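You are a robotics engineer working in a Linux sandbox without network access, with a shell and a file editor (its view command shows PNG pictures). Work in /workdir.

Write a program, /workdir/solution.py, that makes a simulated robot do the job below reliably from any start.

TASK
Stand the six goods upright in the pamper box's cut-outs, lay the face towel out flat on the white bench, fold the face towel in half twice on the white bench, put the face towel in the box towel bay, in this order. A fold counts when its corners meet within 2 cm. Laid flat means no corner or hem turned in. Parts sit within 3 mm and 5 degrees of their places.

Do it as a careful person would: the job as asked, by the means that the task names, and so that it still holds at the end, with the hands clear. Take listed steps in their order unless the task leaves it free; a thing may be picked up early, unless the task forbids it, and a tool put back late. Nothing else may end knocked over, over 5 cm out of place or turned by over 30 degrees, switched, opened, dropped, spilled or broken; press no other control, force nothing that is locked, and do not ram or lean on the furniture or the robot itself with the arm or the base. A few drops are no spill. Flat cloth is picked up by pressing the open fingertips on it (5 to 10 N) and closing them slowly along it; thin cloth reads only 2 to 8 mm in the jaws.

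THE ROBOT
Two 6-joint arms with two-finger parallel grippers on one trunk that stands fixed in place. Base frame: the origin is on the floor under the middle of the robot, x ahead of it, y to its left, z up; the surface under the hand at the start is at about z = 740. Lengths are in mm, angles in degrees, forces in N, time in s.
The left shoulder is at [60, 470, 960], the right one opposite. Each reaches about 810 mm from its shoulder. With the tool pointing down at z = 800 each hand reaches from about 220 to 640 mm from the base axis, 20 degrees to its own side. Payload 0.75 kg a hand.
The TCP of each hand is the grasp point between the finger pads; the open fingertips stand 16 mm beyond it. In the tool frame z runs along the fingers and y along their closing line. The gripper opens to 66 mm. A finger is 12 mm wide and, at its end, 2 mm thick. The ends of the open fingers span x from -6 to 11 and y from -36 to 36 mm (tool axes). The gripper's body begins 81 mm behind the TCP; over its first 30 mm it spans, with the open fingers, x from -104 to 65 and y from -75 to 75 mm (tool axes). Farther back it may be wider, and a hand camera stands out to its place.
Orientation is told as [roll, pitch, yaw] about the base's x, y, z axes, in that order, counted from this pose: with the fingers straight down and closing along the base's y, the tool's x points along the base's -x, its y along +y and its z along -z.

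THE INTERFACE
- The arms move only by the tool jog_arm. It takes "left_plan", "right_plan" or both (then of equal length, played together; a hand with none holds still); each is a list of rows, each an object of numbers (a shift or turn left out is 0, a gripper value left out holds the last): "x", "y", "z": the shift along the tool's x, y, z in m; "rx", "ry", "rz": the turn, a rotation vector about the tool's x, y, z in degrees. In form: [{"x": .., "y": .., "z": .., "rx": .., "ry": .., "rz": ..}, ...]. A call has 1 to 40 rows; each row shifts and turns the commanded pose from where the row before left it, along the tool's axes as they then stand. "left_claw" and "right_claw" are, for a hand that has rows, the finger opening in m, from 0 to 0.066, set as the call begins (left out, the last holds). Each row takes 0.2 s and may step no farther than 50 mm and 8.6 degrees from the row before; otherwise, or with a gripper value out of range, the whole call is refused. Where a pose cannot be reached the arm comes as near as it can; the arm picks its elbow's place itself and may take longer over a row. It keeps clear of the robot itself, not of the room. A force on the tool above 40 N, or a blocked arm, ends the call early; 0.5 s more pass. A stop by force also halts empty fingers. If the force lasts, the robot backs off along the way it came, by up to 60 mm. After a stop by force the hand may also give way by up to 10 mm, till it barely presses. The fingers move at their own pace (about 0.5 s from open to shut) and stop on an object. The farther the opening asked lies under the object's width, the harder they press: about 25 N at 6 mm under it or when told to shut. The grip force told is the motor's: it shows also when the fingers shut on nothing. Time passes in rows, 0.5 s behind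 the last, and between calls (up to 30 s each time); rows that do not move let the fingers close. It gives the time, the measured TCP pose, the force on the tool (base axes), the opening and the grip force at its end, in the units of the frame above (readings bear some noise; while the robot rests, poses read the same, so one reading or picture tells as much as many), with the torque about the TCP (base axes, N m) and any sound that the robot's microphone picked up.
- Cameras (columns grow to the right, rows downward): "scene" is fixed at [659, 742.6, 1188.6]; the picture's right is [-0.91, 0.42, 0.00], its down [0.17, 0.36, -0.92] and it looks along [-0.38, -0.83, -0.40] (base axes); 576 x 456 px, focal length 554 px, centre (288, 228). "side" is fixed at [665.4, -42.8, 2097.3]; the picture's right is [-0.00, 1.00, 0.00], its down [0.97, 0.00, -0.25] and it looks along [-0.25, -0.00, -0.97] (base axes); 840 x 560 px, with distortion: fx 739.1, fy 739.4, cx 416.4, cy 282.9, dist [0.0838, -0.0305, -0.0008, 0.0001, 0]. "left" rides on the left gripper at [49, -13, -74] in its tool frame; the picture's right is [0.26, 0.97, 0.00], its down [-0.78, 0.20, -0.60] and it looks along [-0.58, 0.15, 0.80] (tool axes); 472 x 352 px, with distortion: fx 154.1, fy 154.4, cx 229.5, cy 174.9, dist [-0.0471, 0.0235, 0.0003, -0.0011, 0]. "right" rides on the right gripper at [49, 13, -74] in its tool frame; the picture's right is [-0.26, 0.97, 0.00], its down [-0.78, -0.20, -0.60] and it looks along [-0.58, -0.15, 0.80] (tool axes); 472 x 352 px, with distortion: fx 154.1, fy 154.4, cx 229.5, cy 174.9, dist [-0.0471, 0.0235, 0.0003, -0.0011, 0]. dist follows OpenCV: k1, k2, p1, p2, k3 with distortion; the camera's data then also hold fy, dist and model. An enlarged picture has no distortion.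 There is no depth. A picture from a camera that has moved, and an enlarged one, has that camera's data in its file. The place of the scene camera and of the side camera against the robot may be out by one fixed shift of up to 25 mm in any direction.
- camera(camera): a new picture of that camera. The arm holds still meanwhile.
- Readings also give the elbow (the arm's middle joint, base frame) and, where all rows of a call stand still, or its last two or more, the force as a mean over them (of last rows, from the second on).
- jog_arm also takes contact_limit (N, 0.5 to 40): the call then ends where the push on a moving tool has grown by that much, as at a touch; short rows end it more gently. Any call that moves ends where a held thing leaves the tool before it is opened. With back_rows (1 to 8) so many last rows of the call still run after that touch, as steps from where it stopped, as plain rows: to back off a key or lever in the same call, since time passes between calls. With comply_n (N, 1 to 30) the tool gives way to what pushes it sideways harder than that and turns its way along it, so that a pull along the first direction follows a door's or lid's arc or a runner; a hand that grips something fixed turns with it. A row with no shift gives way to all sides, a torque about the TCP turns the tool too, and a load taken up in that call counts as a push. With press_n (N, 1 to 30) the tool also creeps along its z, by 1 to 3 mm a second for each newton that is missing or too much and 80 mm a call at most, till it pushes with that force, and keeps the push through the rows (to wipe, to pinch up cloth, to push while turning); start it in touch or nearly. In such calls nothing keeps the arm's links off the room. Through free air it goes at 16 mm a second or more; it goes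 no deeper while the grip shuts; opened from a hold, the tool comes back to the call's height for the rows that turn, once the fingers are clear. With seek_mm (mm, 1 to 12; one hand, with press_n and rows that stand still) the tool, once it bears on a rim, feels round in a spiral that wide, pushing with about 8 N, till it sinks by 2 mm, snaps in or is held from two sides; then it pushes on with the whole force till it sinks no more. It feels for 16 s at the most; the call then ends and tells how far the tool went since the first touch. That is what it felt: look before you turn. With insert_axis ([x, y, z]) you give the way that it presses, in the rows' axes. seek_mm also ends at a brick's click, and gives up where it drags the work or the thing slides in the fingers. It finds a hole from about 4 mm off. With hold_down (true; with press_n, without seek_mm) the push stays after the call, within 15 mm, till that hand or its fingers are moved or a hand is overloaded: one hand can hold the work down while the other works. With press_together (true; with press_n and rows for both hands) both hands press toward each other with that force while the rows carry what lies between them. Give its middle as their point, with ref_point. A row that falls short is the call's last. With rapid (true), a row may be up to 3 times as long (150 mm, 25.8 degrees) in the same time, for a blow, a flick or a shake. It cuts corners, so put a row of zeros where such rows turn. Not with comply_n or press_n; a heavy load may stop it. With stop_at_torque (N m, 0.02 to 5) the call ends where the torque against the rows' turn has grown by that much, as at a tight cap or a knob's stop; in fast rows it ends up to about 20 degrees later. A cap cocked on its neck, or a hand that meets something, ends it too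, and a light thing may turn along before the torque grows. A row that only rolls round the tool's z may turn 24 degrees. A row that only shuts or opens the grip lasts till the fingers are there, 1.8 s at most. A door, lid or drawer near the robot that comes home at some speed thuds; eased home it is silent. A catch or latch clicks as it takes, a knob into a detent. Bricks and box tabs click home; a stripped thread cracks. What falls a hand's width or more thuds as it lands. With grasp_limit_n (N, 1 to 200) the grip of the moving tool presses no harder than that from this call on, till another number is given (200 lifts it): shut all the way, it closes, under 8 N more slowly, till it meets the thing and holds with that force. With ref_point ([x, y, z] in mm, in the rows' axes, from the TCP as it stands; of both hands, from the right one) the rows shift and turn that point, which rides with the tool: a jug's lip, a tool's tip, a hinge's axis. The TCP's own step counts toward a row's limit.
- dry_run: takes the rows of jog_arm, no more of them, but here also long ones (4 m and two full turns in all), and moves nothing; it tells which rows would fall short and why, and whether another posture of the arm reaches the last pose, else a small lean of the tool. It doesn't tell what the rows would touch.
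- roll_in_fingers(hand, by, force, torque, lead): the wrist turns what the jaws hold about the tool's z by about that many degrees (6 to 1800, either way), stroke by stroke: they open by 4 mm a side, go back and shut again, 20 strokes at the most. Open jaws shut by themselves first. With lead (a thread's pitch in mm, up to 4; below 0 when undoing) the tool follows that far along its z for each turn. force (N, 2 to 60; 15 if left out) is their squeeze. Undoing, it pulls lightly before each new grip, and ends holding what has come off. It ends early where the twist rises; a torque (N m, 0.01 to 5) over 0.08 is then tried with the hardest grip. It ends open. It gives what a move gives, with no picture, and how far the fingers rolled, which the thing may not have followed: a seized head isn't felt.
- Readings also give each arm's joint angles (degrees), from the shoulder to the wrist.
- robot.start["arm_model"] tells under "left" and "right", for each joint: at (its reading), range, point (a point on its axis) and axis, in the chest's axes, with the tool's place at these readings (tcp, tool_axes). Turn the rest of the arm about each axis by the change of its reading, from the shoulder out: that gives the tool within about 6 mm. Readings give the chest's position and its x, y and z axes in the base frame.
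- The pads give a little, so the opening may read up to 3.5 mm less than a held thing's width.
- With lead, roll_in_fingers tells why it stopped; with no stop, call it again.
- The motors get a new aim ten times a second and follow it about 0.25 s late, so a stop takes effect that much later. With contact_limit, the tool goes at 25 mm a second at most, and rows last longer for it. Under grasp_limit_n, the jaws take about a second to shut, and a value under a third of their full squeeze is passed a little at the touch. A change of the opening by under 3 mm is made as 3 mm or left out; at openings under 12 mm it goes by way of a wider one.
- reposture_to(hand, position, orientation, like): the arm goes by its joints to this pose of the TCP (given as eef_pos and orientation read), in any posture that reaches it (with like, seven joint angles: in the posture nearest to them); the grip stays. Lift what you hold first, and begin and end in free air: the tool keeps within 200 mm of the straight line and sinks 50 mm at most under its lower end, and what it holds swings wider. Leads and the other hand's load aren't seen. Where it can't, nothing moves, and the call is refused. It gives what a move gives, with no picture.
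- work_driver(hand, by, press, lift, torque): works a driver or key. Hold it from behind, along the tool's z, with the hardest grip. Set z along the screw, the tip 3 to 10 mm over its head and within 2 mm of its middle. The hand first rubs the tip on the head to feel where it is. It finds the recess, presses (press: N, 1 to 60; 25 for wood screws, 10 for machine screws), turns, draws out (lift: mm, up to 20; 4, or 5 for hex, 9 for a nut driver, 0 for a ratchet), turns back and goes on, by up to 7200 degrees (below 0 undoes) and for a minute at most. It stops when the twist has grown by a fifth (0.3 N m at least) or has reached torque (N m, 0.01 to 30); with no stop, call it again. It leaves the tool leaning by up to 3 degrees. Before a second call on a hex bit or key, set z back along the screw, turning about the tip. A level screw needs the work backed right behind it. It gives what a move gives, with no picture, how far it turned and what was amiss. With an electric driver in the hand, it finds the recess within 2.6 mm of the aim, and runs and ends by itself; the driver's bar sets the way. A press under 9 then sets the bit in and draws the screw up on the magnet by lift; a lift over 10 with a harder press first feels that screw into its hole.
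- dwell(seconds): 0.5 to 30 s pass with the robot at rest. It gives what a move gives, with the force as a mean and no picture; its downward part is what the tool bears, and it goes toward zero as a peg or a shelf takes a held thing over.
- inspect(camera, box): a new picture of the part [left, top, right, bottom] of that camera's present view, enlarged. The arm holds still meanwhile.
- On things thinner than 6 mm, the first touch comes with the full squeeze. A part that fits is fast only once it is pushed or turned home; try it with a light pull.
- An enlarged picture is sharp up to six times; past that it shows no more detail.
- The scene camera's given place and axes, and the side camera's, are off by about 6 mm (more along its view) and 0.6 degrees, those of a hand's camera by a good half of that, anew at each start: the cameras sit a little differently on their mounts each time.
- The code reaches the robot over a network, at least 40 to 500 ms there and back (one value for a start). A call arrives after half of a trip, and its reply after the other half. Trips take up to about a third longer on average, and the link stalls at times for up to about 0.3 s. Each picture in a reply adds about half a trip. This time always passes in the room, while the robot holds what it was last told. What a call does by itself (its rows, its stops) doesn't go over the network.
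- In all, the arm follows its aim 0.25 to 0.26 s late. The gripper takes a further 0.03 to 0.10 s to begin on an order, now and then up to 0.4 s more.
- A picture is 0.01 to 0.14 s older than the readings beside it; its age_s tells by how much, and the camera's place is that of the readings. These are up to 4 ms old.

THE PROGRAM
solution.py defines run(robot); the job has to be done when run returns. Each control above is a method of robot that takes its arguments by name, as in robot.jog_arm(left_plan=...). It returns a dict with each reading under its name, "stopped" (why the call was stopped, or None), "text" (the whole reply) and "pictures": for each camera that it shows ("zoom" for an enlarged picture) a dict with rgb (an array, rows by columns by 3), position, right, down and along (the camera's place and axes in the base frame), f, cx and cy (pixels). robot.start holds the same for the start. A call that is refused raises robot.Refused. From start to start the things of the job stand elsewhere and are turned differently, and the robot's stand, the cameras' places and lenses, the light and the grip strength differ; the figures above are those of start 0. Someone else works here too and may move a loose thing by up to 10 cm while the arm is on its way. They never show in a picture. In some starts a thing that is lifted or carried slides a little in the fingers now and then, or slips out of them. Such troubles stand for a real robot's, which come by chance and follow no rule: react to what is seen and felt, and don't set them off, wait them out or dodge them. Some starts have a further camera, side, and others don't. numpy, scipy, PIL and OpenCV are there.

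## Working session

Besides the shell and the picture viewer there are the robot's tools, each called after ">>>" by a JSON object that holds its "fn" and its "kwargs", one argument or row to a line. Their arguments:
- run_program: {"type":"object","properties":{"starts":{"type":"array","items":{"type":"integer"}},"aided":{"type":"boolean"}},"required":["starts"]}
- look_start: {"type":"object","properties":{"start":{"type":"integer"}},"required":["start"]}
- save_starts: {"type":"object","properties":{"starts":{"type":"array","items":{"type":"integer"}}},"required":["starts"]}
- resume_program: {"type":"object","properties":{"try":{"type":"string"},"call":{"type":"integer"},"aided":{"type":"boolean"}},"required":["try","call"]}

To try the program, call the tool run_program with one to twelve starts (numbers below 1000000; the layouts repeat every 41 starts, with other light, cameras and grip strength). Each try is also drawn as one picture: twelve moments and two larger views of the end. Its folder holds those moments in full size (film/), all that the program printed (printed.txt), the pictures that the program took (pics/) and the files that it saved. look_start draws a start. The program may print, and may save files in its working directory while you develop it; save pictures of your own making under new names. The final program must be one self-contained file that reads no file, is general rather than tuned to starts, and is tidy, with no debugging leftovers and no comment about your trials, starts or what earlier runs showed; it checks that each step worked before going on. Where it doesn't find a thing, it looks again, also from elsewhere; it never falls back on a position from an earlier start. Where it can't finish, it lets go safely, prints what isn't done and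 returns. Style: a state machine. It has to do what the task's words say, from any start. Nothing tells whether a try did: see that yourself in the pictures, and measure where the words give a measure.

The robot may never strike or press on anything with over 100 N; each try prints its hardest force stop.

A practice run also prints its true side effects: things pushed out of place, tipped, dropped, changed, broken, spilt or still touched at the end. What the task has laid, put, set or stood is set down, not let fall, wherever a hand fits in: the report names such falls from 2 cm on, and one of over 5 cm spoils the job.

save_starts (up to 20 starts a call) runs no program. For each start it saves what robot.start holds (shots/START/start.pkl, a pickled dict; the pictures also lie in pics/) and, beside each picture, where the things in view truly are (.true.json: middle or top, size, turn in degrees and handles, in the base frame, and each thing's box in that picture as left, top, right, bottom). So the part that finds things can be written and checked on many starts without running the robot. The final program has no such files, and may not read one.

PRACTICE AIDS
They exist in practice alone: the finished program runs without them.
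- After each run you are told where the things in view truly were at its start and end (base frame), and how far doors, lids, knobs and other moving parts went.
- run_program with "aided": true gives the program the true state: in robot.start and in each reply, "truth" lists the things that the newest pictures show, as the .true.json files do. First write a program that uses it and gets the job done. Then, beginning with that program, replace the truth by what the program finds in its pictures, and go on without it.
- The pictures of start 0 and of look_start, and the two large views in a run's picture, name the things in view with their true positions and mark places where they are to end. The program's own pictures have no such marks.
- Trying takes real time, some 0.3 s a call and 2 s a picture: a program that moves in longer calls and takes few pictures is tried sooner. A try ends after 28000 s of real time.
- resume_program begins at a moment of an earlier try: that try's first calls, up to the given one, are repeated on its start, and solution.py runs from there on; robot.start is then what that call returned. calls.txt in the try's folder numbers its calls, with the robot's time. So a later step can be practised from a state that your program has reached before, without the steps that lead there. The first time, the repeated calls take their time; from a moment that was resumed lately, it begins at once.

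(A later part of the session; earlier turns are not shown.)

```bash
cd /workdir && cat build.sh && wc -l src/*.py && cat src/80_towel.py
```

```text
#!/bin/sh
# build.sh final -> tidy solution.py ; build.sh [extra.py ...] -> solution.py with logging
cd /workdir
python3 - "$@" <<'P'
import glob,sys,re
parts=[open(f).read().strip('\n') for f in sorted(glob.glob('src/*.py'))]
s=parts[0]+'\n\n'+'\n\n\n'.join(parts[1:])+'\n'
lg=open('exp/log.py').read()
open('lib.py','w').write(s+lg+'\n_CLK[0]=-1\n')
if sys.argv[1:]==['final']: s=re.sub(r'(?m)^\s*log\(.*\n','',s) if False else ''.join(l for l in s.splitlines(True) if not l.lstrip().startswith('log('))
else:
    s+='\n\n'+lg+open('exp/hook.py').read()
    for f in sys.argv[1:]: s+='\n\n'+open(f).read()
open('solution.py','w').write(s)
compile(s,'solution.py','exec')
P
    10 src/00_head.py
   280 src/10_arm.py
   179 src/20_shapes.py
   130 src/30_view.py
   218 src/40_find.py
   153 src/45_cloth.py
    99 src/50_rig.py
   173 src/60_plan.py
   473 src/70_goods.py
   509 src/80_towel.py
    78 src/90_job.py
  2302 total
# ------------------------------------------------------------------ the towel

MIDLINE = 20.0
SLIPS = np.array([[15, 20, 0], [15, -20, 0], [-15, 0, 0]])
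MOST_LOOKS, LOOKS_FOR_A_FOLDING = 120, 30
CORNERS_MEET = 19.6

# For each fold and hand: how far inside its near corner the cloth is pinched, and how far short of the
# far corner, inside it and above the bench it is let go, so that it drops corner on corner.
FOLD_AIMS = [{"left": (9, 28, 4, 19), "right": (9, 36, 26, 19)}, {"left": (22, 25, 15, 30), "right": (27, 26, 18, 30)}]


def hanging(arm, x, z, half, way, least=0):
    """The pose in which a hand holds its end of a hem that runs from left to right and is to go this way along x."""
    return arm.reaching([x, MIDLINE + arm.side * half, z], -arm.side * (90 + 45 * way), max(least, 118 - half))


def half_span(tips):
    """How far from the midline the hands can go with these tips before the cloth between them may be taut."""
    return int(np.clip(np.linalg.norm(tips[0].spot - tips[1].spot) / 2, 78, 132))


def laying_way(tips):
    """Which way along x to lay the towel down so that it keeps its upper face up."""
    return 1 if np.cross(tips[1].place - tips[0].place, toward(tips[0].inward) + toward(tips[1].inward))[2] < 0 else -1


def pair_routes(arms, tips):
    """Each hand's poses from rest to a pinch across its tip and on to hanging, or None if they can't be gone."""
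    options, way = [], laying_way(tips)
    for arm, tip, other in zip(arms, tips, tips[::-1]):
        routes, lifted = [], hanging(arm, 450, 1080, half_span(tips), way, 20 * (way < 0))
        for lean in (0, 10, -10, 20, 30):
            T = tips_at(tip.spot, tip.inward, lean, tip.inward)
            beside = shifted(T, 50 * unit(tip.place - other.place) + UP * 110)
            if off_body(T) > 15 and min(arm.ease(T), arm.ease(shifted(T, UP * 110))) > 1:
                routes.append((lean ** 2, [resting(arm), beside, shifted(T, UP * 110), T, shifted(T, UP * 90), lifted]))
        options.append(routes)
    for left, right in sorted(product(*options), key=lambda pair: pair[0][0] + pair[1][0]):
        routes = dict(zip(arms, (left[1], right[1])))
        if room_along(routes) > 8:
            return routes
    return None


def trailing(arm):
    """The poses by which a hand trails the hanging towel out across the bench, away from its own side."""
    begin, end = np.array([470, 45 + 245 * arm.side, 0]), np.array([400, 15 - 145 * arm.side, 0])
    course = [(0, 1185), (0.1, 1135), (0.3, 1040), (0.6, 900), (0.87, 785), (1, 756)]
    return [arm.reaching(begin + share * (end - begin) + UP * z, heading(end - begin)) for share, z in course]


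def drag_route(arms, spot, motion):
    """The arm that can follow a spot farthest through the steps of a motion, and its poses."""
    plans = []
    for arm, facing, lean in product(arms, range(-180, 180, 30), (0, 15, 30)):
        poses = [T @ tips_at(spot, facing, lean, facing) for T in motion]
        fine = [arm.ease_along([A, B]) > 1 and B[0, 3] > 255 for A, B in zip(poses[:1] + poses, poses)]
        count = np.minimum.accumulate(fine).sum()
        awkward = abs(wrap(facing + yaw_of(motion[3]) - arm.bearing(spot))) / 500 + arm.distance(spot) / 2000 + lean / 100
        plans.append((count - awkward, arm, poses[:count]))
    return max(plans, key=first)[1:]


def backed_off(T):
    """The poses by which the open fingers leave the cloth."""
    return [shifted(T @ pose([0, 0, -30]), UP * rise) for rise in (0, 70)]


def fold_pose(arm, corners, folds, lean, share):
    """A hand's pose on the arc from its near corner to the far one, where the fingers lean back toward the fold."""
    near, far = corners[[3, 2] if arm.side > 0 else [0, 1]]
    ahead = unit(corners[1] + corners[2] - corners[0] - corners[3])
    left = np.cross(UP, ahead)
    bite, short, inside, rise = FOLD_AIMS[folds][arm.name]
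    lean = share * lean - (1 - share) * 13 * folds
    start = near + bite * (ahead - left * arm.side) + UP * 2
    end = far - short * ahead - inside * arm.side * left + UP * rise
    place = start + (end - start) * (1 - np.cos(np.pi * share)) / 2 + UP * 75 * np.sin(np.pi * share)
    facing = heading(ahead) + arm.side * (70 * share - 125)
    slant = (22 * share + folds * (15 - 7 * share)) * toward(facing) + lean * toward(facing - 90 * arm.side)
    return tips_at(place, facing + 180 * folds, np.linalg.norm(slant), heading(slant))


def peeking(arm, corners, folds):
    """The pose at the top of the arc from which a hand sees its far corner past the fingers."""
    ahead, place = heading(corners[1] - corners[0]), apply(fold_pose(arm, corners, folds, 0, 0.5), FINGERTIPS)
    return tips_at(place, ahead + arm.side * (107 if folds else -100), 20, ahead - 68 * arm.side)


def stow_route(arm, box, bite=46):
    """How to lay the folded towel, held so far from a corner, along a diagonal of the bay: (worth, side, poses)."""
    middle, options = apply(box, BAY_MIDDLE), []
    goods = [(good, box @ good.seat) for good in GOODS]
    begin, end, hang = 79 + bite / 2, bite * 2 / 3 - 99, 220 - bite
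    course = [(-0.07, 235 / hang, 0), (0, 1, 0), (0.286, 0.785, 0.3), (0.63, 0.506, 0.7), (0.88, 27 / hang, 1), (1, 14 / hang, 1)]
    for way, side, lean in product(yaw_of(box) + np.array([45, 135]), (-90, 90), (36, 30, 24, 16)):
        places = [middle + (begin + gone * (end - begin)) * toward(way) + UP * (high * hang + lean / 2 * (tilt == 1)) for gone, high, tilt in course]
        route = [tips_at(place, way + side, lean * tilt, way) for place, (_, _, tilt) in zip(places, course)]
        ease = arm.ease_along(route + backed_off(route[-1]))
        points = apply(route[-1], hand_points(28))
        room = min(clearance(points, [(BOX, box), *goods]) * 3, points[:, 0].min() - 205)
        options.append((min(ease, room, 4) * 10 + lean + min(ease, 15) / 2 - side / 45, side, route))
    return max(options, key=first)


class Folding:
    """The states that lay the towel out, fold it and put it away. Each gives the next state."""

    def see_towel(self, count):
        """Find the towel, first where it was last; keeps its outline and gives so many close views of it."""
        for place in [self.towel_place, *([x, y, BENCH] for y in (400, 100, -200) for x in (380, 600))]:
            place = np.array(place, float)
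            wide = level(Chart(place[:2] - 200, place[:2] + 201, 50).spots.reshape(-1, 2), BENCH)
            try:
                rough = Outline(self.views_of(wide, 1, 1040), place, 420)
            except Trouble:
                continue
            if rough.area > 5000:
                break
        else:
            raise Trouble("the towel is not to be seen")
        views = []
        for more in (count, 2, 2):
            rim = rough.points[::20]
            views += self.views_of(np.vstack([rim + 25 * unit(rim - rough.middle), (rim + rough.middle)[::3] / 2]), more, 960)
            rough = self.outline = Outline(views, rough.middle, 280, doubting=0.0 if self.folds else 0.4)
            self.towel_place = rough.middle
            log("towel", rough.middle, rough.area / SIDE ** 2, rough.sure.mean(), len(views))
            if rough.sure.mean() > 0.97:
                return views
        raise Trouble("the towel's outline is not to be seen all round")

    def see_corner(self, arm, corners, k, z):
        """Where the towel's edges meet near one of its expected corners, in a new view from where the hand is."""
        corner = corners[k]
        ways = [unit(corners[other % 4] - corner) for other in (k - 1, k + 1)]
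        self.views = [self.rig.look(arm, corner + level(oblong(150, 150), 0))]
        outline = Outline(self.views, corner, 100, z)
        found = crossing(*[outline.line(corner + 15 * way, corner + 65 * way, 24) for way in ways])
        log("corner", arm.name, k, found, found - corner)
        return (found + corner) / 2 if self.folds == 1 else found

    def lower(self, holds, opening, press=0.3):
        """Set the open fingertips down at {arm: pose}."""
        rig = self.rig
        rig.travel({arm: shifted(T, UP * 50) for arm, T in holds.items()}, BENCH + 110, claws=dict.fromkeys(holds, opening))
        rig.move({arm: [shifted(T, UP * 16)] for arm, T in holds.items()}, 10)
        for arm in holds:
            arm.learn(0.7)
        rig.move({arm: [T] for arm, T in holds.items()}, 6, press=press)
        log("down", *[(arm.name, _fmt(arm.tips - apply(T, FINGERTIPS)), _fmt(arm.force)) for arm, T in holds.items()])
        if any(np.linalg.norm(arm.tips - apply(T, FINGERTIPS)) > 25 for arm, T in holds.items()):
            raise Trouble("the fingers did not get down to the towel")

    def pinch(self, holds, opening, press=0.3, sweep=False, relief=0.0):
        """Pinch up the cloth at {arm: pose}; with sweep the outer finger comes to the inner one, which holds the layers down."""
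        def opened(T, share):
            outward = T[:3, 1] * np.sign(T[:3, 1] @ (T[:3, 3] - self.outline.middle))
            return shifted(T, (sweep * at_height(outward, 0) + UP * abs(outward[2])) * share * opening / 2)

        self.lower({arm: opened(T, 1) for arm, T in holds.items()}, opening, press)
        log("jaws", _jaws(holds))
        for share in (0.65, 0.3, 0, 0) if sweep else (0,):
            aims = {arm: [arm.command(opened(T, share), press - relief * (share > 0.5))] * 3 for arm, T in holds.items()}
            with suppress(Stopped):
                self.rig.play(aims, dict.fromkeys(holds, opening * share))
            log("jaws", [arm.opening for arm in holds], *[_fmt(arm.tips - apply(T, FINGERTIPS)) for arm, T in holds.items()], _jaws(holds))
        log("pinched", [(arm.opening, arm.squeeze) for arm in holds], _tw())

    def check_hold(self, arms):
        if any(arm.opening < 1.5 for arm in arms):
            raise Trouble("the fingers have no hold of the towel")

    def let_go(self, arms, opening=66):
        self.way_down = None
        self.rig.grip(dict.fromkeys(arms, opening))
        self.rig.move({arm: backed_off(arm.goal) for arm in arms}, 14)
        self.rig.resync(*arms)

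    def inspect_towel(self):
        """See how the towel lies and go on from there."""
        self.look_again = self.inspect_towel
        self.looks += 1
        if self.looks > MOST_LOOKS:
            return self.give_up("the towel would not lie as it should")
        self.views = self.see_towel(2 if self.folds else 4)
        if self.folds == 2:
            return self.unfold if self.spoiled or self.misshape(146, 146) > 30 else self.bring_quarter
        if self.folds == 1:
            return self.bring_half if self.misshape(SIDE, 146) < 25 else self.unfold
        self.open_side = 0.0
        return self.bring_flat if self.misshape(SIDE, SIDE) < 30 else self.choose_tips

    def misshape(self, length, width):
        """How far the towel is from a smooth oblong; keeps its corners, the open side running from corner 1 to corner 2."""
        try:
            corners = self.outline.corners()
        except Trouble:
            return np.inf
        sides = (corners + np.roll(corners, -1, 0)) / 2 - corners.mean(0)
        self.corners = corners = np.roll(corners, 1 - np.argmax(unit(sides) @ toward(self.open_side) - np.linalg.norm(sides, axis=1) / 100), 0)
        self.sides = np.linalg.norm(corners - np.roll(corners, -1, 0), axis=1)
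        gaps = np.linalg.norm(self.outline.points - corners[:, None], axis=2).min(1)
        log("shape", self.sides, gaps, self.outline.area / length / width, corners[:, :2], _tw())
        if gaps.max() > (30 if self.folds else 14) or self.outline.area < 0.85 * length * width:
            return np.inf
        if creases(self.views, corners, BENCH + 6 * 2 ** self.folds, 12 + 8 * self.folds) > 50:
            return np.inf
        self.open_side = heading(corners[2] - corners[1]) - 90
        return abs(self.sides - [width, length, width, length]).max()

    def choose_tips(self):
        """Choose two places that are likely the ends of one hem, and bring them within reach of both hands."""
        outline, middle = self.outline, self.outline.middle
        tips = sorted(find_tips(self.views, middle), key=lambda tip: -tip.merit)[:5]
        self.tips = tips = tips + [bulge for bulge in outline.bulges() if all(bulge.gap(tip) > 25 for tip in tips)]
        log("tips", *[_fmt([*tip.place[:2], tip.inward, tip.merit]) for tip in tips], _tw())
        pairs = [*combinations(tips, 2), *[(tip, outline.hem_end(tip, side)) for tip in tips for side in (1, -1) if tip.merit > 0.25]]
        pairs = [pair[::order] for pair in pairs for order in (1, -1) if 140 < pair[0].gap(pair[1]) < SIDE + 30]

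        def worth(pair):
            tried = sum(tip.gap(other) < 20 for tip in pair for other in self.pinched)
            return sum(np.log(tip.merit) + np.linalg.norm(tip.place - middle) / 250 for tip in pair) - tried / 2

        best = (-3.0, None, None, None)
        for pair in sorted(pairs, key=worth, reverse=True):
            cost, shift, angle = self.way_to_lifting(pair, worth(pair) - best[0])
            best = max(best, (worth(pair) - cost, pair, shift, angle), key=first)
        _, self.pair, shift, angle = best
        if outline.area > self.widest + 0.1 * SIDE ** 2:
            self.widest, self.patience = outline.area, 2
        if self.patience <= 0 or self.dragged > 3 or not self.pair:
            return self.unfold
        log("pair", self.pair[0].place, self.pair[1].place, [tip.merit for tip in self.pair], best[0], shift, angle)
        if shift is None:
            self.pinched += self.pair
            return self.spread
        share, ends = 50 / max(abs(angle), 50), outline.points[::20] - middle
        moves = apply(upright(shift, share * angle), ends) - ends
        self.dragged += 1
        self.drag(shift, share * angle, 0.7, ends[np.argmax(np.linalg.norm(moves, axis=1) + (moves * unit(ends)).sum(1) / 2)])
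        return self.inspect_towel

    def way_to_lifting(self, pair, most):
        """How to slide the towel till the hands reach a left and a right tip, at less than this cost: (cost, shift, angle)."""
< truncated lines 276-282 >
...rned, (pair[0].place + pair[1].place) / 2)
            nearest = max(self.front + 15, 215) + between[0] - apply(turned, self.outline.points)[:, 0].min()
            shifts = [np.array([x, y, BENCH]) - between for x in np.arange(max(nearest, 320), 541, 30) for y in (-50, 0, 50)]
            for shift in sorted(shifts, key=np.linalg.norm):
                if cost < most and all(pair_routes(arms, [tip.moved(shifted(turned, shift + slip)) for tip in pair]) for slip in SLIPS):
                    return cost, shift, angle
        return np.inf, None, None

    def drag(self, shift, angle=0.0, lead=0.7, way=None):
        """Slide and turn the towel as far as one hand can, pressing it toward its leading side or the given way."""
        rig, middle = self.rig, self.outline.middle
        ahead, way = self.outline.points - middle, unit(shift if way is None else way)
        leading = ahead[np.argmax(ahead @ way - 2 * abs(np.cross(way, ahead)[:, 2]))]
        shift = shift + 4 * unit(shift)
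        motion = [upright(middle + share * shift, share * angle) @ pose(-middle) for share in np.linspace(0, 1, 7)]
        for spot in middle + [lead * leading, lead * leading / 2, 0 * leading, 0.7 * ahead[ahead[:, 0].argmin()]]:
            arm, poses = drag_route(rig.arms, np.maximum(spot, [262, -np.inf, 0]), motion)
            if len(poses) > 1:
                break
        else:
            raise Trouble("the towel is out of reach")
        self.touch(arm, poses[0], 66)
        height = UP * (arm.tips[2] - BENCH)
        rig.move({arm: [shifted(T, height) for T in poses[1:]]}, 15, press=0.4)
        log("dragged", arm.name, len(poses), arm.tips - apply(poses[-1], FINGERTIPS), arm.force, _jaws([arm]), _err(toward(0)))
        rig.shift(arm, UP * 80, 14)
        self.towel_place = apply(motion[len(poses) - 1], middle)
        self.open_side += yaw_of(motion[len(poses) - 1])

    def touch(self, arm, T, opening):
        """Come down toward a pose on the towel's ground till the open fingertips bear on the cloth."""
        self.rest(*[other for other in self.rig.arms if other is not arm])
        self.lower({arm: shifted(T, UP * 42)}, opening, 0.5)
        while arm.goal[2, 3] - arm.now[2, 3] > 1 and arm.goal[2, 3] > T[2, 3] + 2:
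            self.rig.shift(arm, -UP * 5, 5, press=0.5)
        log("touch", arm.tips[2] - BENCH, arm.force, _jaws([arm]))

    def unfold(self):
        """Lift the top layer by a tip till the towel hangs open, and trail it out to begin anew."""
        rig, outline = self.rig, self.outline
        if self.folds:
            way = toward(self.open_side - 45)
            self.tips = [Tip(outline.points[np.argmax(outline.points @ way)], heading(-way), 1.0)]
        plans = []
        for tip, arm, more, aside, lean in product(self.tips, rig.arms, (10, 22, 40), range(0, 360, 30), (0, 15, 30)):
            spot, facing = floor_at(self.box, tip.spot + more * toward(tip.inward)), tip.inward + 180 + aside
            T = tips_at(spot, facing, lean * np.sign(toward(facing) @ (spot - arm.shoulder)), facing)
            if off_body(T) > 15 and arm.ease_along([T, shifted(T, UP * 100)]) > 1:
                tried = sum(tip.gap(other) < 20 for other in self.pinched)
                plans.append((np.log(tip.merit) - tried - more / 30 - abs(wrap(aside)) / 200 - lean / 50, arm, T, tip))
        plans = [plan for plan in plans if clearance(apply(shifted(plan[2], UP * 12), hand_points(50)), self.obstacles()) > 4]
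        if not plans and self.stowed:
            return self.return_box
        if not plans:
            self.drag(np.array([max(self.front + 150, 420), MIDLINE, BENCH]) - outline.middle)
            return self.inspect_towel
        _, arm, T, tip = max(plans, key=first)
        self.pinched.append(tip)
        log("single", arm.name, tip.place, tip.merit, T)
        for opening in (40 if outline.area < 0.7 * SIDE ** 2 else 50, 50):
            self.touch(arm, T, opening)
            rig.grip({arm: 0})
            log("unfold", arm.opening, _tw())
            if arm.opening > 2.2:
                break
        self.check_hold([arm])
        course = trailing(arm)
        self.folds, self.stowed, self.spoiled, self.look_again = 0, False, False, self.inspect_towel
        self.pinched, self.widest, self.dragged = [], 0.0, 0
        self.towel_place, self.way_down = np.array([440, 20, BENCH]), {arm: course}
        above = arm.reaching(at_height(arm.tips + course[0][:3, 3], 2200) / 2, yaw_of(T) + 180)
        rig.move({arm: [shifted(arm.goal, UP * 100), above, *course]}, 18)
        self.let_go([arm])
        log("laid", _snap("laid"))
        return self.inspect_towel

    def spread(self):
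        """Lift the towel by two tips, draw it taut between them and lay it down, trailing it over the bench."""
        rig, routes = self.rig, pair_routes(self.rig.arms, self.pair)
        way, half, near = laying_way(self.pair), half_span(self.pair), max(self.front + 5, 275)
        begin, end = (665, near + 30) if way < 0 else (near - 20, near + SIDE + 5)

        def laying():
            course = [(0, 1025), (0.11, 998), (0.29, 940), (0.58, 845), (0.87, 767), (1, 752)]
            return {arm: [hanging(arm, begin + share * (end - begin), z, half, way) for share, z in course] for arm in rig.arms}

        self.rest()
        rig.move({arm: route[1:3] for arm, route in routes.items()}, claws=dict.fromkeys(rig.arms, 50))
        self.pinch({arm: route[3] for arm, route in routes.items()}, 50)
        self.check_hold(rig.arms)
        self.towel_place, self.way_down = np.array([near + SIDE / 2, MIDLINE, BENCH]), laying()
        self.pinched, self.ironed, self.dragged = [], 0, 0
        rig.move({arm: route[4:5] for arm, route in routes.items()}, 15)
        rig.move({arm: route[5:] for arm, route in routes.items()}, 20)
        for half in range(half, 181, 6):
            rig.move({arm: [hanging(arm, begin, 1050, half, way)] for arm in rig.arms}, 20)
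            log("hang", half, rig.left.tips - rig.right.tips, [arm.opening for arm in rig.arms], _tw())
            if 2 * half - (rig.left.tips - rig.right.tips)[1] > 11:
                break
        self.patience -= 2 if any(arm.opening > 5.7 for arm in rig.arms) else 1
        rig.move(laying(), 20)
        log("lying", way, rig.left.tips, rig.right.tips)
        self.let_go(rig.arms)
        log("laid", _snap("laid"))
        return self.inspect_towel

    def can_fold(self, corners):
        """Whether both hands reach these corners; keeps how far they can lean back at the far ones."""
        near = corners[:, 0].min() - max(self.front, 258)
        for self.lean in (32, 24, 16, 8, 0) if near < 22 else (32, 24):
            if all(arm.ease(fold_pose(arm, corners, self.folds, self.lean, share)) > 1 for arm in self.rig.arms for share in (0, 0.5, 1)):
                return near > -6
        return False

    def way_to_folding(self):
        return np.array([max(self.front, 258) + 10 - self.corners[:, 0].min(), MIDLINE - self.corners[:, 1].mean(), 0])

    def bring_flat(self):
        """Draw the last waves out of the towel, and bring it to where both hands can fold it."""
        flat = self.sides.min() > SIDE - 14 and self.outline.area > 0.95 * SIDE ** 2
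        if flat and self.can_fold(self.corners):
            return self.fold
        self.ironed += 1
        if abs(self.open_side) > 15 or self.ironed > 3:
            return self.choose_tips
        shift = self.way_to_folding()
        if not flat:
            way = toward(self.open_side + 90 * (self.sides.argmin() % 2))
            shift = way * (SIDE + 8 - self.sides.min()) * (1 if shift @ way > 12 else -1)
        self.drag(shift)
        return self.inspect_towel

    def bring_half(self):
        """Turn the halved towel's open side to the right, and bring it to where both hands can fold it."""
        angle, corners = wrap(-90 - self.open_side), np.roll(self.corners, -1, 0)
        if abs(angle) > 10:
            shift = np.array([max(self.front, 258) + 165, MIDLINE, BENCH]) - corners.mean(0)
            ends = [100 * toward(self.open_side + side) for side in (90, -90)]
            self.drag(shift, angle, 0.65, max(ends, key=lambda end: np.linalg.norm(apply(upright(shift, angle), end) - end)))
        elif self.can_fold(corners):
            self.corners = corners
            return self.fold
        else:
            self.drag(self.way_to_folding(), angle / 2, 0.4)
        return self.inspect_towel

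    def fold(self):
        """Carry the two near corners over to the far ones."""
        rig, corners, edges = self.rig, self.corners.copy(), BENCH + 3 + 4 * self.folds
        ahead = heading(corners[1] - corners[0])

        def arc(*tenths):
            return {arm: [fold_pose(arm, corners, self.folds, self.lean, k / 10) for k in tenths] for arm in rig.arms}

        self.rest()
        rig.move({arm: [shifted(T, [0, 120 * arm.side, 180]), shifted(T, UP * 90)] for arm, (T,) in arc(0).items()}, claws=dict.fromkeys(rig.arms, 66))
        corners[[3, 0]] = [self.see_corner(arm, self.corners, k, edges) for arm, k in zip(rig.arms, (3, 0))]
        log("before", self.folds, _err(toward(ahead - 90)))
        self.pinch({arm: T for arm, (T,) in arc(0).items()}, 47 if self.folds else 50, sweep=self.folds > 0, relief=0.3)
        self.check_hold(rig.arms)
        log("bite", *[_fmt((arm.tips - corners[k]) @ about(2, ahead)[:3, :2]) for arm, k in zip(rig.arms, (3, 0))])
        self.way_down = arc(4, 2, 0)
        rig.move({arm: [*route, peeking(arm, corners, self.folds)] for arm, route in arc(1, 2, 3).items()}, 20)
        self.check_hold(rig.arms)
        log("peek", *[_fmt(arm.now[:3, 3] - arm.goal[:3, 3]) for arm in rig.arms], [arm.opening for arm in rig.arms], _jaws(rig.arms))
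        rig.correct(rig.arms, 8)
        corners[[2, 1]] = [self.see_corner(arm, self.corners, k, edges) for arm, k in zip(rig.arms, (2, 1))]
        rig.move(arc(7, 8, 9, 10), 14)
        log("jaws", _jaws(rig.arms))
        log("over", *[_fmt((arm.tips - corners[k]) @ about(2, ahead)[:3, :3]) for arm, k in zip(rig.arms, (2, 1))], _snap("over"))
        self.check_hold(rig.arms)
        self.folds += 1
        self.open_side, self.towel_place = ahead, corners.mean(0) + toward(ahead) * SIDE / 4
        self.let_go(rig.arms, 34)
        log(f"fold{self.folds}", self.lean, _snap(f"fold{self.folds}"), _err(toward(ahead)))
        return self.inspect_towel

    def bring_quarter(self):
        """Bring the folded towel to where the right hand can lift it by its open corner."""
        shift = np.array([max(self.front + 105, 380), -60, BENCH]) - self.corners.mean(0)
        angle = wrap(-50 - stow_route(self.rig.right, self.box)[1] / 6 - self.open_side)
        if np.linalg.norm(shift) < 40 and abs(angle) < 15:
            return self.inspect_corners
        self.drag(shift, np.clip(angle, -35, 35), 0)
        return self.inspect_towel

    def inspect_corners(self):
        """See from close by that the four corners meet; if they don't, begin anew."""
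        arm, inward = self.rig.right, heading(self.corners[3] - self.corners[1])
        self.find_box()
        facing = inward + stow_route(arm, self.box, self.bite)[1]
        self.rig.travel({arm: tips_at(self.corners[1] + 10 * toward(inward) + UP * 100, facing, 14, inward)}, HIGH, 40, {arm: 66})
        self.corners[1] = self.see_corner(arm, self.corners, 1, BENCH + 9)
        log("before stow", _err(toward(inward)))
        return self.stow if self.corners_meet(self.views[0], self.corners[1], inward) else self.unfold

    def corners_meet(self, view, corner, inward):
        gap = corner_gap(view, corner, inward)
        log("gap", gap, _err(toward(inward)))
        self.loosely_folded = gap > 20
        return gap < CORNERS_MEET or self.looks > MOST_LOOKS - LOOKS_FOR_A_FOLDING

    def holds_layers(self, least):
        """Whether the right hand's fingers stand as far apart, and press as hard, as all four layers make them."""
        if self.rig.right.opening > least and self.rig.right.squeeze > 14 or self.bite > 75:
            return True
        self.bite += 5
        return False

    def stow(self):
        """Lift the folded towel by its open corner and lay it into the bay along a diagonal."""
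        rig, arm, bite = self.rig, self.rig.right, min(self.bite, 58)
        _, side, route = stow_route(arm, self.box, bite)
        inward = heading(self.corners[3] - self.corners[1])

        def held(along, rise, lean):
            return tips_at(self.corners[1] + (bite + along) * toward(inward) + UP * rise, inward + side, lean, inward)

        self.pinch({arm: held(0, 2, 20)}, bite + 8, 0.6, sweep=True)
        self.check_hold([arm])
        if not self.holds_layers(7.7):
            raise Trouble("the fingers did not get all four layers")
        self.way_down, self.spoiled = {arm: [held(70, 160, 0), held(40, 90, 14), held(0, 15, 20)]}, True
        rig.move({arm: [held(50, 100, 14), held(70, 230, 0)]}, 15)
        log("lifted", arm.opening, arm.squeeze, _err(toward(0)))
        if not self.holds_layers(7.15):
            raise Trouble("a layer slipped out of the fingers")
        log("route", side, min(map(arm.ease, route)), 180 - lean_of(route[-1]), _tw())
        rig.move({arm: route[:1]}, 25)
        self.check_hold([arm])
        rig.correct([arm], 8)
        self.way_down, self.look_again = {arm: route[-2:]}, self.inspect_bay
        self.open_side = heading(route[-1][:3, 3] - route[0][:3, 3]) + 45
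        rig.move({arm: route[1:]}, 12)
        log("released", arm.opening, arm.squeeze, _tw())
        self.spoiled = not self.holds_layers(6.9)
        self.let_go([arm], max(28, arm.opening + 19))
        self.rest(arm)
        log("stowed", _snap("stowed"), _err(toward(0)))
        return self.inspect_bay

    def inspect_bay(self):
        """See that the towel lies folded inside the bay; if it doesn't, begin anew."""
        arm = self.rig.right
        self.find_box()
        self.views = self.views_of(apply(self.box, level(oblong(220, 220), 20) + BAY_MIDDLE), 3, 960, [arm])
        self.outline = Outline(self.views, apply(self.box, BAY_MIDDLE), 170, BENCH + 22, -1.05)
        reach = abs(apply(inverse(self.box), self.outline.points) - BAY_MIDDLE)[:, :2].max()
        log("bay", reach)
        self.stowed = reach < 102
        self.loosely_folded = self.spoiled or not self.stowed or self.misshape(150, 150) > 25
        if self.loosely_folded:
            return self.unfold if self.looks < MOST_LOOKS - LOOKS_FOR_A_FOLDING else self.return_box
        corner, inward = self.corners[1] + UP * 4, heading(self.corners[3] - self.corners[1])
        self.rig.travel({arm: self.view_of(arm, corner + 45 * toward(arm.bearing(corner)), 900)}, HIGH)
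        view = self.rig.look(arm, corner + level(oblong(130, 130), 20))
        return self.return_box if self.corners_meet(view, corner, inward) else self.unfold
```

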